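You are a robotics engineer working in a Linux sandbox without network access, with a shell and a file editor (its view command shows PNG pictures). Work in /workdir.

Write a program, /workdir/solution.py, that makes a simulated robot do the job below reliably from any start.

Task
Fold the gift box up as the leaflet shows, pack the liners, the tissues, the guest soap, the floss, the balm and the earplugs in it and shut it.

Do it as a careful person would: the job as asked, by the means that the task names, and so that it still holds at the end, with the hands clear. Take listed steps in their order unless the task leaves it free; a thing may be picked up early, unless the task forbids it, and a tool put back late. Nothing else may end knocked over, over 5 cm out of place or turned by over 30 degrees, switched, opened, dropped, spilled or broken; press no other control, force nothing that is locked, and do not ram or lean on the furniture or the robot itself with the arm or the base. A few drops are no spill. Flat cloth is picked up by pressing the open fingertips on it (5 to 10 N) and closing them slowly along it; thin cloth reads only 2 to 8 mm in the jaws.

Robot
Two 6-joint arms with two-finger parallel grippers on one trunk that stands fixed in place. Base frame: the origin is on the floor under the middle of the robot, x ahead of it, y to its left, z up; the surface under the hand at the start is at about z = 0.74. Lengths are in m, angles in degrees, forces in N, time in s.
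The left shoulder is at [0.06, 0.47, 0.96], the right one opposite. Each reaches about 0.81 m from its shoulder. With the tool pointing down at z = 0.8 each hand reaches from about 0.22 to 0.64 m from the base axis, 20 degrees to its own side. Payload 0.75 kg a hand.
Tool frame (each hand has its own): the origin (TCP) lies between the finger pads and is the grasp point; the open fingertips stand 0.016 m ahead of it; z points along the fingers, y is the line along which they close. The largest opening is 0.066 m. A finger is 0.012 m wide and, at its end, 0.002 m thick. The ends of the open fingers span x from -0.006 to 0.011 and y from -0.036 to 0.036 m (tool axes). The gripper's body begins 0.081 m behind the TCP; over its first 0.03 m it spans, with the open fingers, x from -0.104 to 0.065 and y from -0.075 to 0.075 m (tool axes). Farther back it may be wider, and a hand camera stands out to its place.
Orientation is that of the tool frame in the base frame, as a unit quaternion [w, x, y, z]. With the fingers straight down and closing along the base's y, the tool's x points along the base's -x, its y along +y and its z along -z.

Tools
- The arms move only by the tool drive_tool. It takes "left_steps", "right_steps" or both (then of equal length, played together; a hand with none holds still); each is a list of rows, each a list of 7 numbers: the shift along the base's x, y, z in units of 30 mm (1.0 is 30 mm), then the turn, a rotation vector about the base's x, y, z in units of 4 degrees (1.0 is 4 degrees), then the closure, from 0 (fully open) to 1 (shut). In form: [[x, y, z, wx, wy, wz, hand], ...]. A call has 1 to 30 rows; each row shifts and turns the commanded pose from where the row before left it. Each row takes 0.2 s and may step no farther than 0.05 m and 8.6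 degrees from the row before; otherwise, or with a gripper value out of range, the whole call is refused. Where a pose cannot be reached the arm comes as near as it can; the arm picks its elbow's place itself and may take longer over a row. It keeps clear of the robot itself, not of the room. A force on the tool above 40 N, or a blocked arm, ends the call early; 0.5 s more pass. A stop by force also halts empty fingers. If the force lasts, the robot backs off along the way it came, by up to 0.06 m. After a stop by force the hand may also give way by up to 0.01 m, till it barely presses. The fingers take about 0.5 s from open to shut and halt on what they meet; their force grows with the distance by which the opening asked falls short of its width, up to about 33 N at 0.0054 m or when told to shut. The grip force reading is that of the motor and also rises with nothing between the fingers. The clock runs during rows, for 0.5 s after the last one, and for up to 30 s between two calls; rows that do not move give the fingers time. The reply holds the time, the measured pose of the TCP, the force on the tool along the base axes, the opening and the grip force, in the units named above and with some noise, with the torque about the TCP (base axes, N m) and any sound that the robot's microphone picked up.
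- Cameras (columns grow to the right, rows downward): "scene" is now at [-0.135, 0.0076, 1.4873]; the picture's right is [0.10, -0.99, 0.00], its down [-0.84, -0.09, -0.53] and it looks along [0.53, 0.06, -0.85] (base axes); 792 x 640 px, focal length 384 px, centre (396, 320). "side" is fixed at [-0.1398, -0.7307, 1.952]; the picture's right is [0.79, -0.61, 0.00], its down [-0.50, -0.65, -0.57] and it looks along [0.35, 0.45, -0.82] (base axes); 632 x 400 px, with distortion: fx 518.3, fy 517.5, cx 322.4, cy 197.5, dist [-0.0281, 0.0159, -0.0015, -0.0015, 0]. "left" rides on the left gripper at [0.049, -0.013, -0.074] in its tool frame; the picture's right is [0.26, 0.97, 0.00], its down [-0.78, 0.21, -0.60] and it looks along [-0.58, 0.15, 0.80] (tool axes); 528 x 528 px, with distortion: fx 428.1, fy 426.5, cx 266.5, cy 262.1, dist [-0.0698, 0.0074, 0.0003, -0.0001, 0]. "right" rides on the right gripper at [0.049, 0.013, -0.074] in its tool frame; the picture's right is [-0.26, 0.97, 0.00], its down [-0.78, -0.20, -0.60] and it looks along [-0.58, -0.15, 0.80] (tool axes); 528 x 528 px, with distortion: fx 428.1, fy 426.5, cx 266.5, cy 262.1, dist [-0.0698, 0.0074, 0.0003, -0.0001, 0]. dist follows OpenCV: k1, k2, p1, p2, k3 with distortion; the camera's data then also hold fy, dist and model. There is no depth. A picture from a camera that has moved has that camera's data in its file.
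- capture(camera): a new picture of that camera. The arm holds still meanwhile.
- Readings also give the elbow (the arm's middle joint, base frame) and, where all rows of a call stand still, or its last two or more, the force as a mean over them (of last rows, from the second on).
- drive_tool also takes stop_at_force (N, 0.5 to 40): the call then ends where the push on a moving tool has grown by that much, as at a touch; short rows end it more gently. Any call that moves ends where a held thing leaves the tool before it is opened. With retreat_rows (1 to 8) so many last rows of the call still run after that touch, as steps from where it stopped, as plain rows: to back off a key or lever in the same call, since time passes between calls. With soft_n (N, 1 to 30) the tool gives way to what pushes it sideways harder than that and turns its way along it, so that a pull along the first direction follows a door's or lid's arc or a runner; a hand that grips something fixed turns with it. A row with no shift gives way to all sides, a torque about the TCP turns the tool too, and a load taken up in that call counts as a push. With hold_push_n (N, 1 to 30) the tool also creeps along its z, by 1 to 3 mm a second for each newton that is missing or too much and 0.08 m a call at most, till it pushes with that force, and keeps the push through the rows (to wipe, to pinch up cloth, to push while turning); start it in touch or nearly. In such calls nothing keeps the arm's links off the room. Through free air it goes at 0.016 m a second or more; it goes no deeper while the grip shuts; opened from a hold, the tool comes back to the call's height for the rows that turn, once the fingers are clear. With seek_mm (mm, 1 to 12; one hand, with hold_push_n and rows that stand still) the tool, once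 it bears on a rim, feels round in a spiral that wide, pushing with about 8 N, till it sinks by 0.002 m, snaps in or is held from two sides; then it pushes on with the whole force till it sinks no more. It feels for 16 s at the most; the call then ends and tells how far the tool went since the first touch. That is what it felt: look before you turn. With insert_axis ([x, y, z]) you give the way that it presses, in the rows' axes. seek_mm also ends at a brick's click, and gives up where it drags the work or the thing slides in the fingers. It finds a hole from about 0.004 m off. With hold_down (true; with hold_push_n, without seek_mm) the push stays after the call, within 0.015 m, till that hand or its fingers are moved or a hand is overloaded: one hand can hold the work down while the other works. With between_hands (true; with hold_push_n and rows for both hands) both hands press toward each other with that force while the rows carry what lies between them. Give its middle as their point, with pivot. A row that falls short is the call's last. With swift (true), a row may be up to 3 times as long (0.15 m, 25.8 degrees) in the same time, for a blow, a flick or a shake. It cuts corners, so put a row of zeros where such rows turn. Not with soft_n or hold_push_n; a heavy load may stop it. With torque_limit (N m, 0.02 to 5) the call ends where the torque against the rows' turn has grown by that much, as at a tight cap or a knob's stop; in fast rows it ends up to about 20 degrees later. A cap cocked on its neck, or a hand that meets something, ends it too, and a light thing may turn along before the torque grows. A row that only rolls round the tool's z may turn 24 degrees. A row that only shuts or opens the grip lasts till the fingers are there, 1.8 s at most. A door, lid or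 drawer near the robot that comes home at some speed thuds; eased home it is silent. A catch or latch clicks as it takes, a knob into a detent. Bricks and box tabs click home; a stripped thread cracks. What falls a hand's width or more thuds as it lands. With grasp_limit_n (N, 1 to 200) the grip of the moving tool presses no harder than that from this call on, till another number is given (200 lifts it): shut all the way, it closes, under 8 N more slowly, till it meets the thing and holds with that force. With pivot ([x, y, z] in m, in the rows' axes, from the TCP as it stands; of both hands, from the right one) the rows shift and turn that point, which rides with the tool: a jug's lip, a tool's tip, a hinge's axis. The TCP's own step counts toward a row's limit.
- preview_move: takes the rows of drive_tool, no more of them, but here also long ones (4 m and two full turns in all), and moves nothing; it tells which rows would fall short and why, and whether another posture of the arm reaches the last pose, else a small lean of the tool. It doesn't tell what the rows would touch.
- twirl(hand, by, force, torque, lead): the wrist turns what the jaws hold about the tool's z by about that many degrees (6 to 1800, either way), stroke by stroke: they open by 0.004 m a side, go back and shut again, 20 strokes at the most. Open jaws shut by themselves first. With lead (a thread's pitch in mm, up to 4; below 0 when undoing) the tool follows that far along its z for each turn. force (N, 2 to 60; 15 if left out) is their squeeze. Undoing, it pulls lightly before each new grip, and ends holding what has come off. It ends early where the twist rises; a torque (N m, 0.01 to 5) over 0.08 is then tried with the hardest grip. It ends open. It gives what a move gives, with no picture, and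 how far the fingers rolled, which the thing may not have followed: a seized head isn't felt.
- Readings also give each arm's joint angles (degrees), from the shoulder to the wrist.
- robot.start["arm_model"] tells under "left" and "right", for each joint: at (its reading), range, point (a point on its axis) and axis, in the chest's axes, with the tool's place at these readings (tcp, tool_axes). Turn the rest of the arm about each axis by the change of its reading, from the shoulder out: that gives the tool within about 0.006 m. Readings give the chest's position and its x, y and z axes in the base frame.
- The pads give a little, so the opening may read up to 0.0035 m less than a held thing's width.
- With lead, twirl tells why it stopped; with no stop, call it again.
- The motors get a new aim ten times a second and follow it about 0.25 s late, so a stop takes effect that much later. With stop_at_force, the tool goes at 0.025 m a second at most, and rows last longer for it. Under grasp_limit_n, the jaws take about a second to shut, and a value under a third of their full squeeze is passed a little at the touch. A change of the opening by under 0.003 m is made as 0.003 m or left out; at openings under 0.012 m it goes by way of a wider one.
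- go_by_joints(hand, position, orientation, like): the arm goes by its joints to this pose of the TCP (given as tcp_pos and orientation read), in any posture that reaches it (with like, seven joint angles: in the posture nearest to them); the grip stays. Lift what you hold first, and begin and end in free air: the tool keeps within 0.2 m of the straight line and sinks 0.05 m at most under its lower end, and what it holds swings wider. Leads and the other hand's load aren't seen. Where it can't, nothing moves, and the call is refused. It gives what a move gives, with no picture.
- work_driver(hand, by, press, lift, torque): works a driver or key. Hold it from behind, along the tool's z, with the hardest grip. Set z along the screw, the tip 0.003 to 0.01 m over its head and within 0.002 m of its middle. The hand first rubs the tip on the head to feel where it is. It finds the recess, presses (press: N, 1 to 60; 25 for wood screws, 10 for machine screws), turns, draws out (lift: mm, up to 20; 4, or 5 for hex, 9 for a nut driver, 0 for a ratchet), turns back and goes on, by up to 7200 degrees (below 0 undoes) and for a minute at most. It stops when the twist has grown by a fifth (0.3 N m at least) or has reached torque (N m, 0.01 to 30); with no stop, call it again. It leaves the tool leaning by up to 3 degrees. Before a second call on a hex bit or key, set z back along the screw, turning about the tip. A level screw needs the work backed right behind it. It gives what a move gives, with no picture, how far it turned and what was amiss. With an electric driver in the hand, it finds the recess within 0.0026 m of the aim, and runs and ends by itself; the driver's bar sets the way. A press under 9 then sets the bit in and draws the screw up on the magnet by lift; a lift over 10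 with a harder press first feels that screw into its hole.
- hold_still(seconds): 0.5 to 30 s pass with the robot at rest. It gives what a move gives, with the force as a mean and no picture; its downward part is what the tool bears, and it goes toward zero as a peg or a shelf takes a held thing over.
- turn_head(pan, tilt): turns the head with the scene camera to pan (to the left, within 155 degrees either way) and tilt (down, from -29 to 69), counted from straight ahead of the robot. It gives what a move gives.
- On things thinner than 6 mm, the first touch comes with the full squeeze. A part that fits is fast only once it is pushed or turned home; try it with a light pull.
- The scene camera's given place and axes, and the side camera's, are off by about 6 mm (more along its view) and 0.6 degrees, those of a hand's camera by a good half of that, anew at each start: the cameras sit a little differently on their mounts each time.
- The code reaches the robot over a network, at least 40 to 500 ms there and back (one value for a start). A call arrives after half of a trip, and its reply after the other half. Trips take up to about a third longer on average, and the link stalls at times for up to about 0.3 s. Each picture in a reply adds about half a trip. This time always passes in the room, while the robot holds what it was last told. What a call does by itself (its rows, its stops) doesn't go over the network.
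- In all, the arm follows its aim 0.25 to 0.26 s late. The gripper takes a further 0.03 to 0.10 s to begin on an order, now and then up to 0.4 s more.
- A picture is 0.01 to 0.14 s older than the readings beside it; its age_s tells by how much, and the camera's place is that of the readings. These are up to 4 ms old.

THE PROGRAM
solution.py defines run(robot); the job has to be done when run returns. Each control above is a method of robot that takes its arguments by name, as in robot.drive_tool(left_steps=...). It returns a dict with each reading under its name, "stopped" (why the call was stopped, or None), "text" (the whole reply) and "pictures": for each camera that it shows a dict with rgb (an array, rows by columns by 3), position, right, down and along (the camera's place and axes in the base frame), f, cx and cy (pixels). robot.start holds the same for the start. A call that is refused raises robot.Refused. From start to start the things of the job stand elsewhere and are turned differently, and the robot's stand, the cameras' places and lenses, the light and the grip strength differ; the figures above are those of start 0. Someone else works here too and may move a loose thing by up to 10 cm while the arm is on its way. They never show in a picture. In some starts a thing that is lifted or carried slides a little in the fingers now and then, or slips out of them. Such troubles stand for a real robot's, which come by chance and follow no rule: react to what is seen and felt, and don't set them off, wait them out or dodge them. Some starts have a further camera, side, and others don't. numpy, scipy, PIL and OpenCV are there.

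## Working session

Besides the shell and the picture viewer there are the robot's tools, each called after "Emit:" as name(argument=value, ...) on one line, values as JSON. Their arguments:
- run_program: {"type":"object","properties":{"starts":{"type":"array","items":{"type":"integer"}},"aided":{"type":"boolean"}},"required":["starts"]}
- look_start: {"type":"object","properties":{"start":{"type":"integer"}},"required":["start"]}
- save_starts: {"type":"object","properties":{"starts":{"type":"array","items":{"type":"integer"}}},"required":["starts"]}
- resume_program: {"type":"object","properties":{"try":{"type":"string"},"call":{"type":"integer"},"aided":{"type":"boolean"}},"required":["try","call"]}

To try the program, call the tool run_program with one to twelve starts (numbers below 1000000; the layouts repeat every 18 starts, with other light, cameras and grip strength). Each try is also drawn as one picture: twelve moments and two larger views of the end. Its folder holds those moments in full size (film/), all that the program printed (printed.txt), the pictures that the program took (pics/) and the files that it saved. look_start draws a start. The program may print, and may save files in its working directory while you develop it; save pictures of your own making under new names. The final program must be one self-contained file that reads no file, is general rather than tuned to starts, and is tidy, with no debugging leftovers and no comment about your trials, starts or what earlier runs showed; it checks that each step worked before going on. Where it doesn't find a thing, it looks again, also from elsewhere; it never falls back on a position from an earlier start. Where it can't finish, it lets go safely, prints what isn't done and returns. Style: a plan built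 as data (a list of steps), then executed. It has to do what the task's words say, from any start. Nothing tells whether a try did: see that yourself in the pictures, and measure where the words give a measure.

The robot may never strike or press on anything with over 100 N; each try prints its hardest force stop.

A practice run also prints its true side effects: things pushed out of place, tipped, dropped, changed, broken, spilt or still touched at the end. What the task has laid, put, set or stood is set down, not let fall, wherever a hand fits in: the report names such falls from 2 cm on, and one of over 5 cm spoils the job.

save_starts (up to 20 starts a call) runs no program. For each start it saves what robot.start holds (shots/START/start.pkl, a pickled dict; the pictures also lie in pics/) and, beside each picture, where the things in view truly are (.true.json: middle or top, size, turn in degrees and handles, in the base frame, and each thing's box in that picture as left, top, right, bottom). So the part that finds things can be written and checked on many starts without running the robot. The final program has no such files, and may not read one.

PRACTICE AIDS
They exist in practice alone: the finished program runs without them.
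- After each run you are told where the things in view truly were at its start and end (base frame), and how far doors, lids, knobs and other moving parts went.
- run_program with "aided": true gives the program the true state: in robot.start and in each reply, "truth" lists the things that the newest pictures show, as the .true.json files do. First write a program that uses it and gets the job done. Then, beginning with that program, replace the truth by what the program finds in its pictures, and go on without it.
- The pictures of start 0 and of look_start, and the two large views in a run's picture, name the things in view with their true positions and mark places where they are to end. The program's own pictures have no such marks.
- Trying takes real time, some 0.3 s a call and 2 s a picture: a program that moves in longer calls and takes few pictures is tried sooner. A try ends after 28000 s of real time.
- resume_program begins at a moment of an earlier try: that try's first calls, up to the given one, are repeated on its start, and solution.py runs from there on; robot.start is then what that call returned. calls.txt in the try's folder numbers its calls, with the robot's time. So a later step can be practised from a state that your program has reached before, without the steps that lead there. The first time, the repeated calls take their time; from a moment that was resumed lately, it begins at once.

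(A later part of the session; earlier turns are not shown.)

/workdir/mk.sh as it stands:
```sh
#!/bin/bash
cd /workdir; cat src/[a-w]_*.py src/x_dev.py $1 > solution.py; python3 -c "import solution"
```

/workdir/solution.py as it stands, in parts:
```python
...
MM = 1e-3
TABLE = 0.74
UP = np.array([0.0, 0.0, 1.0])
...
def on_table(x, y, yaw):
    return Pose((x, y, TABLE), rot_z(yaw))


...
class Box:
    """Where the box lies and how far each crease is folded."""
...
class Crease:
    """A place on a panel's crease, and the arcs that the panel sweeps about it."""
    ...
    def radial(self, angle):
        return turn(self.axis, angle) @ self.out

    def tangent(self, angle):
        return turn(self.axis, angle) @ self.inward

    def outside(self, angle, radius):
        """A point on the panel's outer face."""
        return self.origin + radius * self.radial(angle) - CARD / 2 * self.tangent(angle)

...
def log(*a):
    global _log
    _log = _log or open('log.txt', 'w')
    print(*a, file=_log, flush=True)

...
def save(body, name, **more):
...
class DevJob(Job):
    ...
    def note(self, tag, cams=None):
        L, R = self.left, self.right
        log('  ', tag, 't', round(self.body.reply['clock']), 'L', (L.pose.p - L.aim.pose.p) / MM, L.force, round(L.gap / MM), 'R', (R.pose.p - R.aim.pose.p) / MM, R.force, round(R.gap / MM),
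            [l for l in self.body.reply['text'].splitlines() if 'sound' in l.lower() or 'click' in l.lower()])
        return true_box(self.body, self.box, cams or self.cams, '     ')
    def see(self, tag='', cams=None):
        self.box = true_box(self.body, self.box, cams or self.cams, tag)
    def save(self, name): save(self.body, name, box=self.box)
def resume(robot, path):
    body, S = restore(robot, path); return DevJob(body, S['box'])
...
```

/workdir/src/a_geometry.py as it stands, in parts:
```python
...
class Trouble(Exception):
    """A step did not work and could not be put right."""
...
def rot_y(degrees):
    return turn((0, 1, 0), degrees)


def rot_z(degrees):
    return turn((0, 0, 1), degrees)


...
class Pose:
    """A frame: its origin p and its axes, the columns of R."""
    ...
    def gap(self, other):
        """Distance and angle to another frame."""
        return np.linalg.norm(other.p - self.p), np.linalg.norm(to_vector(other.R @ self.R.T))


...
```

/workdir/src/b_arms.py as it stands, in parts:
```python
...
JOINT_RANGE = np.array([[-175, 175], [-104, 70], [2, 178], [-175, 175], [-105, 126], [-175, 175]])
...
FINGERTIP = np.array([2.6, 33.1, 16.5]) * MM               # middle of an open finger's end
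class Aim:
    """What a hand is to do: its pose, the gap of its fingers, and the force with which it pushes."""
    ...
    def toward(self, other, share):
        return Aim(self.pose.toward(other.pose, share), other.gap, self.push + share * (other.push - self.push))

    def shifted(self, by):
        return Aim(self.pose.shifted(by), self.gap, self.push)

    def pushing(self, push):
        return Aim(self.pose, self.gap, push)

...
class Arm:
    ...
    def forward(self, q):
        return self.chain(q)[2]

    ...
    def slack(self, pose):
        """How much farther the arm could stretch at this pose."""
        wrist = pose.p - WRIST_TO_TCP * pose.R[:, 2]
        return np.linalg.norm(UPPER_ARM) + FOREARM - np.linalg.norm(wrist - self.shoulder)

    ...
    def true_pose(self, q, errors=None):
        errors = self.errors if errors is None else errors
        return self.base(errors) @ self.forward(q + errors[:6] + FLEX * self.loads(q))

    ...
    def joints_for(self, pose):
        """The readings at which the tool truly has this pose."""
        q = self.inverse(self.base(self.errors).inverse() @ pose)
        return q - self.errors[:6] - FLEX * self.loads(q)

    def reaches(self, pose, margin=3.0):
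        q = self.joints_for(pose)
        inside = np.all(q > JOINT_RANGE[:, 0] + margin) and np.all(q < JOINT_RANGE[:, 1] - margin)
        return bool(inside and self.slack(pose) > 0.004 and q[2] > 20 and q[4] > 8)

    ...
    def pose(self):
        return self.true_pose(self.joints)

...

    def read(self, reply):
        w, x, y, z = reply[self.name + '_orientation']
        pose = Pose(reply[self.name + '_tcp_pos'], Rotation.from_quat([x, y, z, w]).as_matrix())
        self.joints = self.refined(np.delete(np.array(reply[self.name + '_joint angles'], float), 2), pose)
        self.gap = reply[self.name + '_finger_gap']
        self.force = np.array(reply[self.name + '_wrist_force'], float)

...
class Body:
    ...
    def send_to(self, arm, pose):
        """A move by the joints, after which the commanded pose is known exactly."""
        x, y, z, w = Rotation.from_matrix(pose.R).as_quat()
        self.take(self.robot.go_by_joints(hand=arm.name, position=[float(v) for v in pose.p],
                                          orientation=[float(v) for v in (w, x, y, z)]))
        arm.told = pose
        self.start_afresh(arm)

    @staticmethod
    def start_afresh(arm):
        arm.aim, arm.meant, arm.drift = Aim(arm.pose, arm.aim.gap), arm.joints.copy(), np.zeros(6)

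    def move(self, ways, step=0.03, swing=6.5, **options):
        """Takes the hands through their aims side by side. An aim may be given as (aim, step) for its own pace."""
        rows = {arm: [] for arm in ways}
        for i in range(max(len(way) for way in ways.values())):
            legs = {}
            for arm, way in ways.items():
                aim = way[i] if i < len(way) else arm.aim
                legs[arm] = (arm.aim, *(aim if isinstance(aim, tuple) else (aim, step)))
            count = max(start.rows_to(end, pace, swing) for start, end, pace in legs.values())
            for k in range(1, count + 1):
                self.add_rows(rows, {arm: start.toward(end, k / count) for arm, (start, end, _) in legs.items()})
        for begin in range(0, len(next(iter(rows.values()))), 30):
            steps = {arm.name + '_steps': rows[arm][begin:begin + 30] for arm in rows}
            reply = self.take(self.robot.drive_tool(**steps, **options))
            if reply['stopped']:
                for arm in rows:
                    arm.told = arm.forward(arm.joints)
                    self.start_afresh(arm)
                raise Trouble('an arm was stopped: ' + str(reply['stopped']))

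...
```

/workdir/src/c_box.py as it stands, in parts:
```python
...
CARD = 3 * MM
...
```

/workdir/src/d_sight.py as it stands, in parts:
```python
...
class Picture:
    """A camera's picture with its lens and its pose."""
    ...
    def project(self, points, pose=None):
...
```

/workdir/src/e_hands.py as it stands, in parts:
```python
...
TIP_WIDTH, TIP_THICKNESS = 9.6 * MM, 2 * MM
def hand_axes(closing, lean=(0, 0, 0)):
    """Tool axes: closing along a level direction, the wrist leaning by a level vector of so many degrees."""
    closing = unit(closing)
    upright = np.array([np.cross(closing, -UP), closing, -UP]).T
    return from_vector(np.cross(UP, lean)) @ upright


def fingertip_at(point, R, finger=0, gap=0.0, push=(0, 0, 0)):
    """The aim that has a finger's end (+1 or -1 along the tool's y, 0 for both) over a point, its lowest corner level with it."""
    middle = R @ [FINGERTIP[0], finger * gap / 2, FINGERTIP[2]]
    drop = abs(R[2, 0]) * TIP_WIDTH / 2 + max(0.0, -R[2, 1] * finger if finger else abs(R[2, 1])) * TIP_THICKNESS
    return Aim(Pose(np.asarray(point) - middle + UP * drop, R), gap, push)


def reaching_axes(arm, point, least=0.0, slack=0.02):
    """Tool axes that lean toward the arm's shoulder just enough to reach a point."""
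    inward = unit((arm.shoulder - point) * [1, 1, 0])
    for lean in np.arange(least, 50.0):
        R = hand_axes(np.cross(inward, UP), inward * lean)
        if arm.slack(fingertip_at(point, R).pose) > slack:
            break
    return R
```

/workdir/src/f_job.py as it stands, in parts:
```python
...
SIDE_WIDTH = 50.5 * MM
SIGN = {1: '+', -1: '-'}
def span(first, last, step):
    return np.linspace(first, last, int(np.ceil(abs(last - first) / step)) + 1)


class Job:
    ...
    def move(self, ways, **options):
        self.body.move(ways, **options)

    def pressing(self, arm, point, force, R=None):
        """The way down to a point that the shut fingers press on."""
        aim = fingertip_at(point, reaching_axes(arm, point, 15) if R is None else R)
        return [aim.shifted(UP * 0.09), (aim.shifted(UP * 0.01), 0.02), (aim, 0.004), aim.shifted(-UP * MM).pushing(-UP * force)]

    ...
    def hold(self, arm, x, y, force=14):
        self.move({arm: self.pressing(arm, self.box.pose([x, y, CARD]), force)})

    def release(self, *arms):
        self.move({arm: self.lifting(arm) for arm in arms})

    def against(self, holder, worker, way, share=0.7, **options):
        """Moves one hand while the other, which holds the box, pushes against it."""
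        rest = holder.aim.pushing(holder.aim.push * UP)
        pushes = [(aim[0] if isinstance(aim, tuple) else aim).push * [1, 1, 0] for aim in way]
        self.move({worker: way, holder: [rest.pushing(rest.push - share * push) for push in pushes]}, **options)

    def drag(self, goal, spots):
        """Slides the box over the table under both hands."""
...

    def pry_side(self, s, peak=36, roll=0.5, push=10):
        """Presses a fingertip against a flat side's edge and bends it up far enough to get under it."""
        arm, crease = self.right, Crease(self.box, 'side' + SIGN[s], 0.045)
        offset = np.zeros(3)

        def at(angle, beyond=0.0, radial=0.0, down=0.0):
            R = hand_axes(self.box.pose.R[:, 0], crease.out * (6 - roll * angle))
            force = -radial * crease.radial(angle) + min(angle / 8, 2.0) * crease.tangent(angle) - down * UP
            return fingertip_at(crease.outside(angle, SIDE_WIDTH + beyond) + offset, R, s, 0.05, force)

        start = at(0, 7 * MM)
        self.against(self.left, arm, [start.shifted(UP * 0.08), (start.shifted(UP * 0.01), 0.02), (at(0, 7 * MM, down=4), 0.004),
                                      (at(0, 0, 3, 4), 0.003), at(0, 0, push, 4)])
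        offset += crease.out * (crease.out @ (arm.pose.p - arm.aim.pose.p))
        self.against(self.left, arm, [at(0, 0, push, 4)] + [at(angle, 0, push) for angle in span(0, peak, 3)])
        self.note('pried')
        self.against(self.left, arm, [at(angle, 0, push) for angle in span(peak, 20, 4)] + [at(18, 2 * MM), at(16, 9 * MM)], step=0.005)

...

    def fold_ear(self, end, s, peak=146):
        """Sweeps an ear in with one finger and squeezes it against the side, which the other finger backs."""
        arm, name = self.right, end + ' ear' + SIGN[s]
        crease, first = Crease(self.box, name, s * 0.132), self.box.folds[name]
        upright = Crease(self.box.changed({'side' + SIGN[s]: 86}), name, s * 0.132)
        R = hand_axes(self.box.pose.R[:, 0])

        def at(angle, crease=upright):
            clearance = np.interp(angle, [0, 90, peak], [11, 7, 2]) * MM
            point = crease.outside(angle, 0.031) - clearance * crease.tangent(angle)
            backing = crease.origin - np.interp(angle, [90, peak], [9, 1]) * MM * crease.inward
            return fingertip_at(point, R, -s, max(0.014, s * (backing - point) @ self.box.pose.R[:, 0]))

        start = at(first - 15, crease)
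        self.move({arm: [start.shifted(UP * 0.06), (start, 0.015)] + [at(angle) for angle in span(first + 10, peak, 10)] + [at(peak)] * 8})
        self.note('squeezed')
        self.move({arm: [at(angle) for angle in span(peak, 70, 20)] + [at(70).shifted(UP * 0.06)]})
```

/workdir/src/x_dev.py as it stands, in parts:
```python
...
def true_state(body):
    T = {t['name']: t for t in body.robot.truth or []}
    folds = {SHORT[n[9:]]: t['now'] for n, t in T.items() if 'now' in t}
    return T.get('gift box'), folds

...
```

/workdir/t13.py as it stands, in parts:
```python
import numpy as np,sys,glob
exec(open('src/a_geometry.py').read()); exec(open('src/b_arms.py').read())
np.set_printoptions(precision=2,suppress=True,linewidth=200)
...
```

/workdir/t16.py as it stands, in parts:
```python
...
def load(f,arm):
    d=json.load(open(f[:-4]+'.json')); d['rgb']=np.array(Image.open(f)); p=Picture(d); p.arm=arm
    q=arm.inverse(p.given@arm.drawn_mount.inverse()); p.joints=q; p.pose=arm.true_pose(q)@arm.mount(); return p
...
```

```bash
cd /workdir; python3 - <<'EOF'
import re
s=open('src/e_hands.py').read()
s=s.replace('''def fingertip_at(point, R, finger=0, gap=0.0, push=(0, 0, 0)):
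    """The aim that has a finger's end (+1 or -1 along the tool's y, 0 for both) over a point, its lowest corner level with it."""
    middle = R @ [FINGERTIP[0], finger * gap / 2, FINGERTIP[2]]
    drop = abs(R[2, 0]) * TIP_WIDTH / 2 + max(0.0, -R[2, 1] * finger if finger else abs(R[2, 1])) * TIP_THICKNESS
''','''def fingertip_at(point, R, finger=0, gap=0.0, push=(0, 0, 0), flank=0):
    """The aim that has a finger's end over a point, its lowest corner level with it.

    finger is +1 or -1 along the tool's y, flank likewise along its x; 0 means the middle."""
    middle = R @ [FINGERTIP[0] + flank * TIP_WIDTH / 2, finger * gap / 2, FINGERTIP[2]]
    drop = (abs(R[2, 0]) + flank * R[2, 0]) * TIP_WIDTH / 2 + max(0.0, -R[2, 1] * finger if finger else abs(R[2, 1])) * TIP_THICKNESS
''')
s=s.replace('''        if arm.slack(fingertip_at(point, R).pose) > slack:
            break
''','''        pose = fingertip_at(point, R).pose
        if arm.slack(pose) > slack and arm.joints_for(pose)[1] < JOINT_RANGE[1, 1] - 3:
            break
''')
open('src/e_hands.py','w').write(s)
s=open('src/b_arms.py').read()
s=s.replace("""def reaches(self, pose, margin=3.0):""","def reaches(self, pose, margin=2.0):").replace("q[4] > 8)","q[4] > 5)")
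s=s.replace("""            if reply['stopped']:
""","""            if 'short' in reply['text']:
                print(reply['text'])
            if reply['stopped']:
""")
open('src/b_arms.py','w').write(s)
s=open('src/f_job.py').read()
a=s.index("    def pry_side"); b=s.index("    def fold_ear")
s=s[:a]+'''    def pry_side(self, s, peak=45, push=9):
        """Presses the fingers' flank against a flat side's edge and bends it up far enough to get under it."""
        arm, crease = self.right, Crease(self.box, 'side' + SIGN[s], 0.045)
        R = hand_axes(np.cross(crease.out, UP) * -1, -crease.out * 9)
        offset = np.zeros(3)

        def at(angle, beyond=0.0, radial=0.0, down=0.0):
            force = -radial * crease.radial(angle) + min(angle / 10, 2.5) * crease.tangent(angle) - down * UP
            return fingertip_at(crease.outside(angle, SIDE_WIDTH + beyond) + offset, R, push=force, flank=1)

        start = at(0, 8 * MM)
        self.against(self.left, arm, [start.shifted(UP * 0.08), (start.shifted(UP * 0.01), 0.02), (at(0, 8 * MM, down=4), 0.004),
                                      (at(0, 0, 3, 4), 0.003), at(0, 0, push, 4)])
        self.note('touch')
        offset += crease.out * (crease.out @ (arm.pose.p - arm.aim.pose.p))
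        for a, b in ((0, 21), (21, 33), (33, peak)):
            self.against(self.left, arm, [at(0, 0, push, 4)] * (a == 0) + [at(angle, 0, push) for angle in span(a, b, 3)])
            self.note('pried')
        self.against(self.left, arm, [at(angle, 0, push) for angle in span(peak, 24, 4)] + [at(22, 2 * MM), at(20, 9 * MM)], step=0.005)

    def fold_side(self, s, peak=138):
        """Takes a side by its raised edge and bends it well over, so that it springs back to nearly upright."""
        arm, name = self.right, 'side' + SIGN[s]
        crease, first = Crease(self.box, name, -0.02), self.box.folds[name]

        def at(angle, beyond=0.0, firm=True):
            R = hand_axes(np.cross(crease.out, UP) * -1, crease.out * np.interp(angle, [30, 90], [-9, 11]))
            if angle < 80:
                point = crease.outside(angle, SIDE_WIDTH + beyond) - 11 * MM * UP
                point[2] = max(point[2], TABLE + MM)
            else:
                point = crease.outside(angle, SIDE_WIDTH - 11 * MM)
            force = np.interp(angle, [0, 90], [2, 4.5]) * crease.tangent(angle) - np.interp(angle, [30, 70], [4, 0]) * crease.radial(angle)
            return fingertip_at(point, R, push=force * firm, flank=1)

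        start = at(first, 10 * MM, False)
        self.against(self.left, arm, [start.shifted(UP * 0.03), (start, 0.01), (at(first), 0.004)]
                     + [at(angle) for angle in span(first, peak, 7)] + [at(peak)] * 8)
        self.note('over')
        self.against(self.left, arm, [at(angle, 0, False) for angle in span(peak, 62, 15)] + [at(62, 0, False).shifted(UP * 0.07)])

'''+s[b:]
open('src/f_job.py','w').write(s)
EOF
cat > exp.py <<'EOF'
def run(robot):
    j=resume(robot,'021_start16/B'); L,R=j.left,j.right
    c=Crease(j.box,'side-'); log(hand_axes(np.cross(c.out, UP) * -1))
    j.cams=('right',); j.pry_side(-1); j.cams=('scene','right'); j.see('set')
    if j.box.folds['side-']>4: j.fold_side(-1); j.see('side'); j.save('sides')
EOF
./mk.sh exp.py; python3 -c "
from solution import *
c=Crease(Box(on_table(.4,-.2,0)),'side-'); print(c.out, hand_axes(np.cross(c.out, UP) * -1))"
```

```text
[-1.  0.  0.] [[ 1.  0.  0.]
 [ 0. -1.  0.]
 [ 0.  0. -1.]]
```

Emit:
resume_program(try="021_start16", call=114, aided=true)

```text
start 16: the program ran to its end; ended at 328 s after 12 calls; force stops 0; side effects: care box is still touched; picture: runs/023_start16/film.png
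truly, at the start (base frame, m): gift box middle [0.339, -0.138, 0.741], turned -178.0 degrees; liners middle [0.446, 0.136, 0.757], turned -178.0 degrees; gift box inside top [0.339, -0.139, 0.743], turned -178.0 degrees; tissues middle [0.365, 0.212, 0.757], turned -174.0 degrees; guest soap middle [0.444, 0.214, 0.754], turned 178.0 degrees; floss middle [0.29, 0.132, 0.752], turned 87.0 degrees; balm middle [0.368, 0.134, 0.753], turned 102.0 degrees; earplugs middle [0.288, 0.21, 0.756], turned -176.0 degrees; gift box front wall middle [0.336, -0.036, 0.741], turned to -0.0 degrees (shut 90.0, open 0.0); gift box wall top middle [0.336, -0.008, 0.741], turned to -0.0 degrees (shut 90.0, open 0.0); gift box inner wall middle [0.335, 0.02, 0.741], turned to -0.0 degrees (shut 90.0, open 0.0); gift box left front ear middle [0.463, -0.032, 0.741], turned to -0.0 degrees (shut 90.0, open 0.0); goods tray middle [0.367, 0.173, 0.746], turned 92.0 degrees; gift box right front ear middle [0.21, -0.039, 0.741], turned to -0.0 degrees (shut 90.0, open 0.0); gift box left side middle [0.466, -0.134, 0.741], turned to 0.0 degrees (shut 90.0, open 0.0); gift box right side middle [0.213, -0.141, 0.741], turned to 0.0 degrees (shut 90.0, open 0.0)
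truly, at the end (base frame, m): gift box middle [0.393, -0.23, 0.741], turned 180.0 degrees; liners middle [0.446, 0.136, 0.757], turned -178.0 degrees; gift box inside top [0.393, -0.231, 0.743], turned 180.0 degrees; tissues middle [0.365, 0.212, 0.757], turned -174.0 degrees; guest soap middle [0.444, 0.214, 0.754], turned 178.0 degrees; floss middle [0.29, 0.132, 0.752], turned 87.0 degrees; balm middle [0.368, 0.134, 0.753], turned 102.0 degrees; earplugs middle [0.288, 0.21, 0.756], turned -176.0 degrees; gift box front wall middle [0.393, -0.128, 0.742], turned to 0.0 degrees (shut 90.0, open 0.0); gift box right side middle [0.266, -0.229, 0.742], turned to 0.0 degrees (shut 90.0, open 0.0); gift box wall top middle [0.394, -0.1, 0.742], turned to -0.1 degrees (shut 90.0, open 0.0); gift box right front ear middle [0.267, -0.126, 0.742], turned to 0.0 degrees (shut 90.0, open 0.0); gift box left front ear middle [0.5, -0.128, 0.766], turned to -0.1 degrees (shut 90.0, open 0.0); gift box inner wall middle [0.394, -0.072, 0.742], turned to 0.1 degrees (shut 90.0, open 0.0); gift box left side middle [0.5, -0.23, 0.766], turned to 77.3 degrees (shut 90.0, open 0.0); gift box right back ear middle [0.265, -0.33, 0.742], turned to 0.1 degrees (shut 90.0, open 0.0)
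truly, parts that move: gift box front wall turns from 90 (shut) to 0 (open) degrees: -0 at the start, -0 to -0 on the way, 0 at the end; gift box wall top turns from 90 (shut) to 0 (open) degrees: -0 at the start, -0.1 to -0 on the way, -0.1 at the end; gift box inner wall turns from 90 (shut) to 0 (open) degrees: -0 at the start, -0 to 0.1 on the way, 0.1 at the end; gift box left front ear turns from 90 (shut) to 0 (open) degrees: -0 at the start, -0.1 to -0 on the way, -0.1 at the end; gift box right front ear turns from 90 (shut) to 0 (open) degrees: -0 at the start, -0 to -0 on the way, 0 at the end; gift box left side turns from 90 (shut) to 0 (open) degrees: 0 at the start, 0 to 77.3 on the way, 77.3 at the end; gift box right side turns from 90 (shut) to 0 (open) degrees: 0 at the start, 0 to 0.2 on the way, 0 at the end; gift box lid turns from 90 (shut) to 0 (open) degrees: -0 at the start, -0 to -0 on the way, -0 at the end
```

```bash
cd /workdir; ./lg | grep -v 'UNREACHABLE left'; cat $(ls -dt runs/* | head -1)/printed.txt | cut -c1-300 | head
```

```text
[[ 1. -0.  0.]
 [-0. -1.  0.]
 [ 0.  0. -1.]]
   touch t 318 L [-1.7 -2.3 -0.3] [12.3 -9.8 13.5] 0 R [-4.3 -0.5  0.2] [-19.9  -9.6  11. ] 0 []
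      call 117 box [ 392.9 -229.8] -0.8 tilt 0 {'side+': 77.3}
   pried t 321 L [-1.8 -2.3 -0.3] [ 15.7 -13.3  14.2] 0 R [10.1 -0.2  1.5] [-1.9 -0.9 -7.8] 0 []
      call 119 box [ 393.1 -230. ] -0.4 tilt 0 {'side+': 77.3}
   pried t 323 L [-2.  -2.2 -0.3] [ 9.3 -5.  14.9] 0 R [10.4 -0.2  1.8] [-2.  -0.6 -6.9] 0 []
      call 121 box [ 393.1 -230. ] -0.4 tilt 0 {'side+': 77.3}
   CLOSE hands/deck [10 43] at [3 0] of 5
   pried t 324 L [-2.4 -2.1 -0.2] [-1.5  9.7 16.3] 0 R [ 8.9 -2.  -0. ] [-1.4 -0.4 -7.6] 0 []
      call 123 box [ 393. -230.] -0.5 tilt 0 {'side+': 77.3}
   CLOSE hands/deck [10 33] at [0 8] of 9
set call 126 box [ 392.9 -229.8] -0.3 tilt 0 {'side+': 77.3}
```

```bash
cd /workdir; cat > exp.py <<'EOF'
def run(robot):
    j=resume(robot,'021_start16/B'); L,R=j.left,j.right
    s=-1; crease=Crease(j.box,'side-',0.0); arm=R
    def trial(tag,axes,push,kw,peak=45,gapout=5):
        offset=np.zeros(3)
        def at(angle, beyond=0.0, radial=0.0, down=0.0):
            force = -radial * crease.radial(angle) + min(angle / 10, 2.5) * crease.tangent(angle) - down * UP
            return fingertip_at(crease.outside(angle, SIDE_WIDTH + beyond) + offset, axes(angle), push=force, **kw)
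        start = at(0, gapout * MM)
        j.against(L, arm, [start.shifted(UP * 0.04), (start.shifted(UP * 0.01), 0.02), (at(0, gapout * MM, down=4), 0.004),(at(0, 0, 3, 4), 0.003), at(0, 0, push, 4)])
        offset += crease.out * (crease.out @ (arm.pose.p - arm.aim.pose.p)); log(tag,'offset',offset/MM)
        j.against(L, arm, [at(0, 0, push, 4)])
        for a in np.arange(0,peak,5):
            j.against(L, arm, [at(b, 0, push) for b in (a,a+2.5,a+5)])
            miss=(arm.pose.p-arm.aim.pose.p)/MM
            j.body.robot.capture(camera='right'); f=true_state(j.body)[1]
            log('  ',a+5,miss,arm.force,f.get('side-'),f.get('back ear-'))
            if miss[0]>6: break
        else:
            j.against(L, arm, [at(angle, 0, push) for angle in span(peak, 24, 4)] + [at(22, 2 * MM), at(20, 9 * MM)], step=0.005)
        j.against(L,arm,[arm.aim.pushing((0,0,0)).shifted(UP*.02),start.shifted(UP*.04)]); j.see(tag,('scene','right'))
        return j.box.folds['side-']
    X=j.box.pose.R[:,0]
    if trial('flank',lambda a:hand_axes(-j.box.pose.R[:,1],-crease.out*3),8,dict(flank=1))>3: return
    if trial('roll',lambda a:hand_axes(X,crease.out*(3-.7*a)),8,dict(finger=s,gap=.05))>3: return
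EOF
./mk.sh exp.py
```

```text
(no output)
```

Emit:
resume_program(try="021_start16", call=114, aided=true)

```text
start 16: the program ran to its end; ended at 342 s after 32 calls; force stops 0; side effects: care box is still touched; picture: runs/024_start16/film.png
truly, at the start (base frame, m): gift box middle [0.339, -0.138, 0.741], turned -178.0 degrees; liners middle [0.446, 0.136, 0.757], turned -178.0 degrees; gift box inside top [0.339, -0.139, 0.743], turned -178.0 degrees; tissues middle [0.365, 0.212, 0.757], turned -174.0 degrees; guest soap middle [0.444, 0.214, 0.754], turned 178.0 degrees; floss middle [0.29, 0.132, 0.752], turned 87.0 degrees; balm middle [0.368, 0.134, 0.753], turned 102.0 degrees; earplugs middle [0.288, 0.21, 0.756], turned -176.0 degrees; gift box front wall middle [0.336, -0.036, 0.741], turned to -0.0 degrees (shut 90.0, open 0.0); gift box wall top middle [0.336, -0.008, 0.741], turned to -0.0 degrees (shut 90.0, open 0.0); gift box inner wall middle [0.335, 0.02, 0.741], turned to -0.0 degrees (shut 90.0, open 0.0); gift box left front ear middle [0.463, -0.032, 0.741], turned to -0.0 degrees (shut 90.0, open 0.0); goods tray middle [0.367, 0.173, 0.746], turned 92.0 degrees; gift box right front ear middle [0.21, -0.039, 0.741], turned to -0.0 degrees (shut 90.0, open 0.0); gift box left side middle [0.466, -0.134, 0.741], turned to 0.0 degrees (shut 90.0, open 0.0); gift box right side middle [0.213, -0.141, 0.741], turned to 0.0 degrees (shut 90.0, open 0.0)
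truly, at the end (base frame, m): gift box middle [0.393, -0.23, 0.741], turned 179.0 degrees; liners middle [0.446, 0.136, 0.757], turned -178.0 degrees; gift box inside top [0.393, -0.232, 0.743], turned 179.0 degrees; tissues middle [0.365, 0.212, 0.757], turned -174.0 degrees; guest soap middle [0.444, 0.214, 0.754], turned 178.0 degrees; floss middle [0.29, 0.132, 0.752], turned 87.0 degrees; balm middle [0.368, 0.134, 0.753], turned 102.0 degrees; earplugs middle [0.288, 0.21, 0.756], turned -176.0 degrees; gift box front wall middle [0.394, -0.128, 0.742], turned to 0.0 degrees (shut 90.0, open 0.0); gift box wall top middle [0.394, -0.1, 0.742], turned to -0.1 degrees (shut 90.0, open 0.0); gift box left front ear middle [0.501, -0.129, 0.766], turned to -0.1 degrees (shut 90.0, open 0.0); gift box inner wall middle [0.395, -0.072, 0.742], turned to 0.1 degrees (shut 90.0, open 0.0); gift box right side middle [0.266, -0.228, 0.742], turned to 0.0 degrees (shut 90.0, open 0.0); gift box left side middle [0.5, -0.231, 0.766], turned to 77.3 degrees (shut 90.0, open 0.0); gift box right front ear middle [0.268, -0.126, 0.742], turned to 0.1 degrees (shut 90.0, open 0.0); gift box right back ear middle [0.265, -0.33, 0.742], turned to 0.1 degrees (shut 90.0, open 0.0)
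truly, parts that move: gift box front wall turns from 90 (shut) to 0 (open) degrees: -0 at the start, -0 to -0 on the way, 0 at the end; gift box wall top turns from 90 (shut) to 0 (open) degrees: -0 at the start, -0.1 to -0 on the way, -0.1 at the end; gift box inner wall turns from 90 (shut) to 0 (open) degrees: -0 at the start, -0 to 0.1 on the way, 0.1 at the end; gift box left front ear turns from 90 (shut) to 0 (open) degrees: -0 at the start, -0.1 to -0 on the way, -0.1 at the end; gift box right front ear turns from 90 (shut) to 0 (open) degrees: -0 at the start, -0 to 0.1 on the way, 0.1 at the end; gift box left side turns from 90 (shut) to 0 (open) degrees: 0 at the start, 0 to 77.3 on the way, 77.3 at the end; gift box right side turns from 90 (shut) to 0 (open) degrees: 0 at the start, -0.1 to 0.1 on the way, 0 at the end; gift box lid turns from 90 (shut) to 0 (open) degrees: -0 at the start, -0 to -0 on the way, -0 at the end
clock: 323.9
left_tcp_pos: [0.4312, -0.1502, 0.7666]
left_orientation: [0.319, 0.422, 0.819, -0.222]
left_wrist_force: [0.4, -1.1, 14.5]
left_moment: [-0.04, 0.01, -0.02]
left_finger_gap: 0.0
left_grasp_force: 26.4
left_joint angles: [58.3, 68.3, 0.0, 43.1, 6.9, 23.1, -1.4]
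left_elbow: [0.218, 0.2141, 1.0158]
right_tcp_pos: [0.2485, -0.2306, 0.7978]
right_orientation: [0.008, 0.907, 0.421, 0.011]
right_wrist_force: [-3.2, -6.3, 3.6]
right_moment: [-0.22, 0.17, -0.08]
right_finger_gap: 0.0501
right_grasp_force: 0.1
right_joint angles: [52.7, 12.9, 0.0, 130.9, -2.4, 35.6, -175.2]
right_elbow: [0.136, -0.3712, 1.239]
right hand out of reach, approached as far as the arm can: row 8 (row 8: joint 6 at its end (1 is at the shoulder); short by 0.003 m and 4.0 degrees)
left joints allow a turn about the tool's z of: [170.0, -170.0]
right joints allow a turn about the tool's z of: [350.0, 0.0]
chest position: [-0.0002, 0.0001, 0.9599]
chest axes: [[1.0, 0.0, 0.0002], [0.0, 1.0, 0.0], [-0.0002, 0.0, 1.0]]
head pan, tilt: [7.7, 62.0]
clock: 340.2
left_tcp_pos: [0.4315, -0.1502, 0.7664]
left_orientation: [0.318, 0.42, 0.819, -0.225]
left_wrist_force: [-0.5, -5.7, 14.8]
left_moment: [0.13, 0.04, -0.07]
left_finger_gap: 0.0
left_grasp_force: 25.6
left_joint angles: [58.3, 68.3, 0.0, 43.2, 7.5, 22.9, -1.8]
left_elbow: [0.218, 0.2141, 1.0149]
right_tcp_pos: [0.2201, -0.2148, 0.8077]
right_orientation: [0.049, 0.92, 0.388, 0.009]
right_wrist_force: [5.0, 8.4, -4.9]
right_moment: [-0.19, 0.15, -0.05]
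right_finger_gap: 0.0501
right_grasp_force: 0.1
right_joint angles: [61.3, 12.3, 0.0, 128.9, -7.6, 41.6, -158.7]
right_elbow: [0.1189, -0.3629, 1.2399]
right hand out of reach, approached as far as the arm can: row 9 (row 9: the arm would meet the robot's body; short by 0.004 m and 0.0 degrees)
left joints allow a turn about the tool's z of: [170.0, -170.0]
right joints allow a turn about the tool's z of: [90.0, 0.0]
chest position: [-0.0003, 0.0003, 0.9599]
chest axes: [[1.0, 0.0, 0.0004], [0.0, 1.0, -0.0002], [-0.0004, 0.0002, 1.0]]
head pan, tilt: [7.7, 62.0]
```

```bash
cd /workdir; ./lg | grep -v 'UNREACHABLE left'; cat $(ls -dt runs/* | head -1)/printed.txt | cut -c1-300 | head -5
```

```text
   CLOSE hands/deck [50  8] at [3 2] of 5
flank offset [ 3. -0.  0.]
   CLOSE hands/deck [48  8] at [0 0] of 1
   CLOSE hands/deck [48  8] at [0 0] of 3
   5 [9.  2.3 3. ] [-1.4 -1.  -7.3] -0.0 0.1
flank call 122 box [ 392.8 -229.8] -0.7 tilt 0 {'side+': 77.3}
   CLOSE hands/deck [40  2] at [3 2] of 5
roll offset [-17.5   0.2   0. ]
   CLOSE hands/deck [50  0] at [0 0] of 1
   CLOSE hands/deck [48  0] at [2 0] of 3
   5 [-18.6   4.9  39.6] [-4.2 -6.9 -0.2] 0.0 0.1
   CLOSE hands/deck [44  4] at [2 0] of 3
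   10 [-20.5   7.2  39. ] [-5.6 -7.2  2.7] 0.0 0.1
   15 [-22.5   8.5  37.7] [-4.8 -6.9  1.5] 0.0 0.1
   20 [-25.2  10.4  36.3] [-6.4 -7.3  1.4] 0.0 0.1
   25 [-28.2  11.1  35.2] [-4.7 -6.1  1.4] 0.0 0.1
   30 [-31.6  12.7  34.2] [-5.6 -7.3  1.1] 0.0 0.1
   35 [-34.9  14.1  33.1] [-5.2 -7.5  1.1] 0.0 0.1
   CLOSE hands/deck [11 48] at [2 0] of 3
   40 [-38.6  16.2  32.4] [-5.3 -7.9  1.9] 0.0 0.1
   CLOSE hands/deck [ 7 52] at [2 0] of 3
   45 [-43.1  17.8  32.4] [-4.8 -6.9  1.5] 0.0 0.1
   CLOSE hands/deck [ 7 19] at [0 8] of 9
roll call 146 box [ 392.8 -229.8] -0.7 tilt 0 {'side+': 77.3}
clock: 323.9
left_tcp_pos: [0.4312, -0.1502, 0.7666]
left_orientation: [0.319, 0.422, 0.819, -0.222]
left_wrist_force: [0.4, -1.1, 14.5]
left_moment: [-0.04, 0.01, -0.02]
```

```bash
cd /workdir; python3 - <<'EOF'
s=open('src/b_arms.py').read()
s=s.replace("""            if 'short' in reply['text']:
                print(reply['text'])
            if reply['stopped']:
                for arm in rows:
                    arm.told = arm.forward(arm.joints)
                    self.start_afresh(arm)
                raise Trouble('an arm was stopped: ' + str(reply['stopped']))
""","""            short = [line for line in reply['text'].splitlines() if 'out of reach' in line]
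            if reply['stopped'] or short:
                for arm in rows:
                    arm.told = arm.forward(arm.joints)
                    self.start_afresh(arm)
                raise Trouble('an arm was stopped: ' + str(reply['stopped'] or short[0]))
""")
s=s.replace("""    @staticmethod
    def add_rows""","""    @staticmethod
    def add_rows""")
s=s.replace("""    def read(self, reply):
""","""    def way_to(self, aim, height):
        \"\"\"A way through free air to a place over an aim, with the TCP no lower than a height.\"\"\"
        start, end = [Aim(Pose([*a.pose.p[:2], max(a.pose.p[2], height)], a.pose.R), a.gap) for a in (self.aim, aim)]
        first, last = self.joints_for(start.pose), self.joints_for(end.pose)
        shares = np.linspace(0, 1, int(start.pose.gap(end.pose)[1] > 60) * 3 + 2)[1:-1]
        between = [Aim(Pose(start.toward(end, share).pose.p, self.true_pose(first + share * (last - first)).R), end.gap) for share in shares]
        return [start] * int(start.pose.p[2] > self.aim.pose.p[2] + MM) + between + [end]

    def read(self, reply):
""")
open('src/b_arms.py','w').write(s)
s=open('exp.py').read()
s=s.replace("    if trial('flank'","    #if trial('flank'")
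open('exp.py','w').write(s)
EOF
./mk.sh exp.py
```

```text
(no output)
```

Emit:
resume_program(try="021_start16", call=114, aided=true)

```text
start 16: the program ran to its end; ended at 324 s after 13 calls; force stops 0; side effects: care box is still touched; picture: runs/025_start16/film.png
truly, at the start (base frame, m): gift box middle [0.339, -0.138, 0.741], turned -178.0 degrees; liners middle [0.446, 0.136, 0.757], turned -178.0 degrees; gift box inside top [0.339, -0.139, 0.743], turned -178.0 degrees; tissues middle [0.365, 0.212, 0.757], turned -174.0 degrees; guest soap middle [0.444, 0.214, 0.754], turned 178.0 degrees; floss middle [0.29, 0.132, 0.752], turned 87.0 degrees; balm middle [0.368, 0.134, 0.753], turned 102.0 degrees; earplugs middle [0.288, 0.21, 0.756], turned -176.0 degrees; gift box front wall middle [0.336, -0.036, 0.741], turned to -0.0 degrees (shut 90.0, open 0.0); gift box wall top middle [0.336, -0.008, 0.741], turned to -0.0 degrees (shut 90.0, open 0.0); gift box inner wall middle [0.335, 0.02, 0.741], turned to -0.0 degrees (shut 90.0, open 0.0); gift box left front ear middle [0.463, -0.032, 0.741], turned to -0.0 degrees (shut 90.0, open 0.0); goods tray middle [0.367, 0.173, 0.746], turned 92.0 degrees; gift box right front ear middle [0.21, -0.039, 0.741], turned to -0.0 degrees (shut 90.0, open 0.0); gift box left side middle [0.466, -0.134, 0.741], turned to 0.0 degrees (shut 90.0, open 0.0); gift box right side middle [0.213, -0.141, 0.741], turned to 0.0 degrees (shut 90.0, open 0.0)
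truly, at the end (base frame, m): gift box middle [0.393, -0.23, 0.741], turned 180.0 degrees; liners middle [0.446, 0.136, 0.757], turned -178.0 degrees; gift box inside top [0.393, -0.232, 0.743], turned 180.0 degrees; tissues middle [0.365, 0.212, 0.757], turned -174.0 degrees; guest soap middle [0.444, 0.214, 0.754], turned 178.0 degrees; floss middle [0.29, 0.132, 0.752], turned 87.0 degrees; balm middle [0.368, 0.134, 0.753], turned 102.0 degrees; earplugs middle [0.288, 0.21, 0.756], turned -176.0 degrees; gift box front wall middle [0.394, -0.128, 0.742], turned to 0.1 degrees (shut 90.0, open 0.0); gift box right side middle [0.267, -0.229, 0.741], turned to 0.0 degrees (shut 90.0, open 0.0); gift box wall top middle [0.394, -0.1, 0.742], turned to -0.1 degrees (shut 90.0, open 0.0); gift box left front ear middle [0.501, -0.128, 0.766], turned to -0.1 degrees (shut 90.0, open 0.0); gift box inner wall middle [0.394, -0.072, 0.742], turned to 0.1 degrees (shut 90.0, open 0.0); gift box left side middle [0.5, -0.231, 0.766], turned to 77.3 degrees (shut 90.0, open 0.0); gift box right back ear middle [0.266, -0.33, 0.742], turned to 0.1 degrees (shut 90.0, open 0.0); gift box right front ear middle [0.267, -0.127, 0.742], turned to 0.0 degrees (shut 90.0, open 0.0)
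truly, parts that move: gift box front wall turns from 90 (shut) to 0 (open) degrees: -0 at the start, -0 to 0.2 on the way, 0.1 at the end; gift box wall top turns from 90 (shut) to 0 (open) degrees: -0 at the start, -0.1 to -0 on the way, -0.1 at the end; gift box inner wall turns from 90 (shut) to 0 (open) degrees: -0 at the start, -0 to 0.1 on the way, 0.1 at the end; gift box left front ear turns from 90 (shut) to 0 (open) degrees: -0 at the start, -0.1 to -0 on the way, -0.1 at the end; gift box right front ear turns from 90 (shut) to 0 (open) degrees: -0 at the start, -0 to -0 on the way, 0 at the end; gift box left side turns from 90 (shut) to 0 (open) degrees: 0 at the start, 0 to 77.3 on the way, 77.3 at the end; gift box right side turns from 90 (shut) to 0 (open) degrees: 0 at the start, 0 to 13.6 on the way, 0 at the end; gift box lid turns from 90 (shut) to 0 (open) degrees: -0 at the start, -0 to -0 on the way, -0 at the end
```

```bash
cd /workdir; ./lg | grep -v 'UNREACHABLE left'; cat $(ls -dt runs/* | head -1)/printed.txt | cut -c1-300 | tail -5
```

```text
   CLOSE hands/deck [40  2] at [3 2] of 5
roll offset [-1.9  0.   0. ]
   CLOSE hands/deck [41  4] at [0 0] of 1
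   CLOSE hands/deck [37  4] at [2 0] of 3
   5 [ 0.4 -0.4 -0.7] [-14.8  -8.    2.1] 3.8 0.1
   10 [ 0.7 -0.6  0.1] [-15.   -7.2   1.6] 9.5 0.1
   15 [ 0.6 -0.7 -0.7] [-14.6  -7.9   1.2] -0.0 0.1
   20 [8.6 1.1 2.7] [-7.4 -5.5  2. ] -0.0 0.1
roll call 127 box [ 393.1 -230. ] -0.4 tilt 0 {'side+': 77.3}
```

```bash
cd /workdir; python3 - <<'EOF'
s=open('src/f_job.py').read()
a=s.index("    def pry_side"); b=s.index("    def fold_ear")
s=s[:a]+'''    def pry_side(self, s, peak=48, push=9, roll=0.2):
        """Presses a finger's pad against a flat side's edge and flicks it up, far enough to get under it afterwards."""
        arm, crease = self.right, Crease(self.box, 'side' + SIGN[s], 0.0)
        offset = np.zeros(3)

        def at(angle, beyond=0.0, radial=0.0, down=0.0):
            R = hand_axes(self.box.pose.R[:, 0], crease.out * (3 - roll * angle))
            force = -radial * crease.radial(angle) + min(angle / 10, 2.5) * crease.tangent(angle) - down * UP
            return fingertip_at(crease.outside(angle, SIDE_WIDTH + beyond) + offset, R, s, 0.055, force)

        start = at(0, 6 * MM)
        self.move({arm: arm.way_to(start, TABLE + 0.1)})
        self.against(self.left, arm, [(start.shifted(UP * 0.01), 0.02), (at(0, 6 * MM, down=4), 0.004),
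                                      (at(0, 0, 3, 4), 0.003), at(0, 0, push, 4)])
        offset += crease.out * (crease.out @ (arm.pose.p - arm.aim.pose.p))
        self.against(self.left, arm, [at(0, 0, push, 4)] * 2 + [at(0, 0, push)] + [at(angle, 0, push) for angle in span(0, peak, 8)[1:]]
                     + [at(peak, 0, push), at(peak - 8, 0, push), at(peak - 16, 0, 5), at(peak - 22, 0, 1), at(20, 10 * MM)])

    def fold_side(self, s, peak=138):
        """Takes a side by its raised edge and bends it well over, so that it springs back to nearly upright."""
        arm, name = self.right, 'side' + SIGN[s]
        crease, first = Crease(self.box, name, -0.02), self.box.folds[name]

        def at(angle, beyond=0.0, firm=True):
            R = hand_axes(self.box.pose.R[:, 0], crease.out * np.interp(angle, [40, 90], [2, 12]))
            if angle < 80:
                point = crease.outside(angle, SIDE_WIDTH + beyond) - 11 * MM * UP
                point[2] = max(point[2], TABLE + MM)
            else:
                point = crease.outside(angle, SIDE_WIDTH - 11 * MM)
            force = np.interp(angle, [0, 90], [2, 4.5]) * crease.tangent(angle) - np.interp(angle, [30, 70], [4, 0]) * crease.radial(angle)
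            return fingertip_at(point, R, s, np.interp(angle, [70, 120], [0.055, 0.02]), force * firm)

        start = at(first, 8 * MM, False)
        self.against(self.left, arm, [start.shifted(UP * 0.015), (start, 0.01), (at(first), 0.004)]
                     + [at(angle) for angle in span(first, peak, 7)] + [at(peak)] * 8)
        self.note('over')
        self.against(self.left, arm, [at(angle, 0, False) for angle in span(peak, 62, 15)] + [at(62, 0, False).shifted(UP * 0.07)])

'''+s[b:]
s=s.replace('''        return [aim.shifted(UP * 0.09), (aim''','''        return arm.way_to(aim, TABLE + 0.1) + [(aim''')
s=s.replace("self.move({arm: [start.shifted(UP * 0.06), (start, 0.015)]","self.move({arm: arm.way_to(start, TABLE + 0.1) + [(start, 0.015)]")
open('src/f_job.py','w').write(s)
EOF
cat > exp.py <<'EOF'
def run(robot):
    j=resume(robot,'021_start16/B'); L,R=j.left,j.right
    j.cams=('scene','right'); j.pry_side(-1); j.see('set')
    if j.box.folds['side-']<4: return
    j.fold_side(-1); j.see('side'); j.release(L)
    j.drag(on_table(.35,-.225,0),{L:np.array([0,.15,CARD]),R:np.array([0,-.17,CARD])}); j.see('E'); j.save('sides')
    j.hold(L,0,.065)
    for s in (1,-1): j.fold_ear('back',s); j.see('ear')
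    j.save('back')
EOF
./mk.sh exp.py
```

```text
(no output)
```

Emit:
resume_program(try="021_start16", call=114, aided=true)

```text
start 16: the program crashed; ended at 364 s after 27 calls; force stops 0; side effects: care box is still touched; picture: runs/026_start16/film.png
truly, at the start (base frame, m): gift box middle [0.339, -0.138, 0.741], turned -178.0 degrees; liners middle [0.446, 0.136, 0.757], turned -178.0 degrees; gift box inside top [0.339, -0.139, 0.743], turned -178.0 degrees; tissues middle [0.365, 0.212, 0.757], turned -174.0 degrees; guest soap middle [0.444, 0.214, 0.754], turned 178.0 degrees; floss middle [0.29, 0.132, 0.752], turned 87.0 degrees; balm middle [0.368, 0.134, 0.753], turned 102.0 degrees; earplugs middle [0.288, 0.21, 0.756], turned -176.0 degrees; gift box front wall middle [0.336, -0.036, 0.741], turned to -0.0 degrees (shut 90.0, open 0.0); gift box wall top middle [0.336, -0.008, 0.741], turned to -0.0 degrees (shut 90.0, open 0.0); gift box inner wall middle [0.335, 0.02, 0.741], turned to -0.0 degrees (shut 90.0, open 0.0); gift box left front ear middle [0.463, -0.032, 0.741], turned to -0.0 degrees (shut 90.0, open 0.0); goods tray middle [0.367, 0.173, 0.746], turned 92.0 degrees; gift box right front ear middle [0.21, -0.039, 0.741], turned to -0.0 degrees (shut 90.0, open 0.0); gift box left side middle [0.466, -0.134, 0.741], turned to 0.0 degrees (shut 90.0, open 0.0); gift box right side middle [0.213, -0.141, 0.741], turned to 0.0 degrees (shut 90.0, open 0.0)
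truly, at the end (base frame, m): gift box middle [0.351, -0.224, 0.742], turned -179.0 degrees; liners middle [0.446, 0.136, 0.757], turned -178.0 degrees; gift box inside top [0.351, -0.226, 0.743], turned -179.0 degrees; tissues middle [0.365, 0.212, 0.757], turned -174.0 degrees; guest soap middle [0.444, 0.214, 0.754], turned 178.0 degrees; floss middle [0.29, 0.132, 0.752], turned 87.0 degrees; balm middle [0.368, 0.134, 0.753], turned 102.0 degrees; earplugs middle [0.288, 0.21, 0.756], turned -176.0 degrees; gift box front wall middle [0.349, -0.122, 0.742], turned to 0.9 degrees (shut 90.0, open 0.0); gift box right back ear middle [0.244, -0.327, 0.766], turned to -1.1 degrees (shut 90.0, open 0.0); gift box wall top middle [0.348, -0.094, 0.742], turned to 0.1 degrees (shut 90.0, open 0.0); gift box inner wall middle [0.348, -0.066, 0.743], turned to 0.0 degrees (shut 90.0, open 0.0); gift box left front ear middle [0.456, -0.12, 0.766], turned to -1.2 degrees (shut 90.0, open 0.0); gift box right side middle [0.243, -0.226, 0.766], turned to 75.5 degrees (shut 90.0, open 0.0); gift box right front ear middle [0.241, -0.124, 0.766], turned to -1.0 degrees (shut 90.0, open 0.0); gift box right lid wing middle [0.238, -0.428, 0.742], turned to 0.3 degrees (shut 90.0, open 0.0)
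truly, parts that move: gift box front wall turns from 90 (shut) to 0 (open) degrees: -0 at the start, -0 to 1.2 on the way, 0.9 at the end; gift box wall top turns from 90 (shut) to 0 (open) degrees: -0 at the start, -0.1 to 0.1 on the way, 0.1 at the end; gift box inner wall turns from 90 (shut) to 0 (open) degrees: -0 at the start, -0 to 0.1 on the way, 0 at the end; gift box left front ear turns from 90 (shut) to 0 (open) degrees: -0 at the start, -1.3 to -0 on the way, -1.2 at the end; gift box right front ear turns from 90 (shut) to 0 (open) degrees: -0 at the start, -1.1 to 0.1 on the way, -1 at the end; gift box left side turns from 90 (shut) to 0 (open) degrees: 0 at the start, 0 to 124.4 on the way, 77.6 at the end; gift box right side turns from 90 (shut) to 0 (open) degrees: 0 at the start, 0 to 136 on the way, 75.5 at the end; gift box lid turns from 90 (shut) to 0 (open) degrees: -0 at the start, -0 to -0 on the way, 0 at the end
Traceback (most recent call last):
  File "solution.py", line 932, in run
    for s in (1,-1): j.fold_ear('back',s); j.see('ear')
                     ~~~~~~~~~~^^^^^^^^^^
  File "solution.py", line 778, in fold_ear
    self.move({arm: arm.way_to(start, TABLE + 0.1) + [(start, 0.015)] + [at(angle) for angle in span(first + 10, peak, 10)] + [at(peak)] * 8})
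    ~~~~~~~~~^^^^^^^^^^^^^^^^^^^^^^^^^^^^^^^^^^^^^^^^^^^^^^^^^^^^^^^^^^^^^^^^^^^^^^^^^^^^^^^^^^^^^^^^^^^^^^^^^^^^^^^^^^^^^^^^^^^^^^^^^^^^^^^^^
  File "solution.py", line 914, in move
    self.body.move(ways, **o)
    ~~~~~~~~~~~~~~^^^^^^^^^^^
  File "solution.py", line 318, in move
    raise Trouble('an arm was stopped: ' + str(reply['stopped'] or short[0]))
<run_path>.Trouble: an arm was stopped: right hand out of reach, approached as far as the arm can: row 11 (row 11: the arm would meet the robot's body; short by 0.006 m and 0.0 degrees)
```

```bash
cd /workdir; ./lg | grep -v 'UNREACHABLE left'; cat $(ls -dt runs/* | head -1)/printed.txt | cut -c1-300 | tail -5
```

```text
   CLOSE hands/deck [38  3] at [2 1] of 4
   CLOSE hands/deck [17  7] at [8 0] of 14
set call 119 box [ 393.3 -230. ] -0.2 tilt 0 {'side-': 8.1, 'side+': 77.3}
   CLOSE hands/deck [33  5] at [22  1] of 31
   over t 328 L [ 0.8 -0.7 -0.3] [-1.   5.6 16.3] 0 R [3.4 1.2 1. ] [-8.1 -6.7  6.1] 22 []
      call 123 box [ 399.  -229.8] 2.2 tilt 0 {'side-': 136.0, 'back ear-': -3.0, 'side+': 77.3}
side call 126 box [ 398.9 -229.9] 2.1 tilt 0 {'side-': 76.0, 'side+': 77.3, 'back ear-': -1.1, 'front ear-': -1.1}
   UNREACHABLE right [3]
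E call 132 box [ 352.7 -221.9] 2.5 tilt 0 {'back ear-': -1.1, 'front ear-': -1.1}
saved sides at call 132
   squeezed t 358 L [-0.5 -2.  -0.1] [-2.1  4.5 16.2] 0 R [ 3.4 -1.3  2.8] [-7.1 -6.5  2.2] 21 []
      call 137 box [ 352.9 -222.9] 2.4 tilt 0 {'front': 1.1, 'back ear+': 0.9, 'side+': 114.2, 'front ear+': -1.3, 'front ear-': -1.0}
ear call 140 box [ 350.9 -223.9] 1.1 tilt 0 {'front': 0.9, 'back ear+': 1.1, 'front ear+': -1.2, 'front ear-': -1.0, 'side+': 77.6, 'side-': 75.5}
   CLOSE hands/deck [47  2] at [16  1] of 25
    self.body.move(ways, **o)
    ~~~~~~~~~~~~~~^^^^^^^^^^^
  File "solution.py", line 318, in move
    raise Trouble('an arm was stopped: ' + str(reply['stopped'] or short[0]))
<run_path>.Trouble: an arm was stopped: right hand out of reach, approached as far as the arm can: row 11 (row 11: the arm would meet the robot's body; short by 0.006 m and 0.0 degrees)
```

```bash
cd /workdir; python3 - <<'EOF'
exec(''.join(open(f'src/{n}.py').read() for n in('a_geometry','b_arms','c_box','d_sight','e_hands')))
import pickle
np.set_printoptions(precision=3,suppress=True)
s=pickle.load(open('shots/0/start.pkl','rb')); p=Picture(s['pictures']['scene'])
px=np.array([(317.3,93),(494.7,102.5),(475.7,230.5),(322.3,218.8)])
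def c(v):
    F=Pose((v[0],v[1],.74),rot_z(v[2])@rot_y(v[3])); w,h=v[4:]
    return F(np.array([(0,w/2,h),(0,-w/2,h),(0,-w/2,0),(0,w/2,0)]))
r=least_squares(lambda v:(p.project(c(v))-px).ravel(),[.6,0,0,20,.4,.3]); print(r.x,r.fun,c(r.x))
EOF
cat t14.py | head -30
```

```text
[ 0.642  0.083  0.064 29.757  0.42   0.3  ] [ 0.041 -0.161  0.055  0.165 -0.06  -0.201 -0.052  0.196] [[ 0.791  0.293  1.001]
 [ 0.791 -0.127  1.001]
 [ 0.642 -0.127  0.74 ]
 [ 0.642  0.293  0.74 ]]
exec(open('t10.py').read().split("if __name__")[0])
tiles=[]
for i in range(18):
    d=pickle.load(open(f'shots/{i}/start.pkl','rb')); p=Picture(d['pictures'].get('side') or d['pictures']['scene'])
    c=0.0036; xs=np.arange(0.85,0.0,-c); ys=np.arange(0.55,-0.75,-c)
    g=np.stack([*np.meshgrid(xs,ys,indexing='ij'),np.full((len(xs),len(ys)),TABLE)],-1); px=p.project(g).astype(np.float32)
    im=cv2.remap(p.rgb.astype(np.uint8),px[...,0],px[...,1],cv2.INTER_LINEAR).copy()
    P=lambda x,y:(int((0.55-y)/c),int((0.85-x)/c))
    for s in(1,-1):
        cv2.circle(im,P(0.06,0.47*s),int(0.6/c),(0,255,0),1); cv2.circle(im,P(0.06,0.47*s),int(0.72/c),(255,255,0),1)
    for x in (0.2,0.4,0.6): cv2.line(im,P(x,0.55),P(x,0.5),(255,0,0),1)
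    cv2.putText(im,str(i),(3,15),0,0.6,(255,255,0),2); tiles.append(im)
tiles+=[tiles[0]*0]*2
cv2.imwrite('v/a.png',np.vstack([np.hstack(tiles[k:k+4]) for k in range(0,20,4)])[...,::-1])
```

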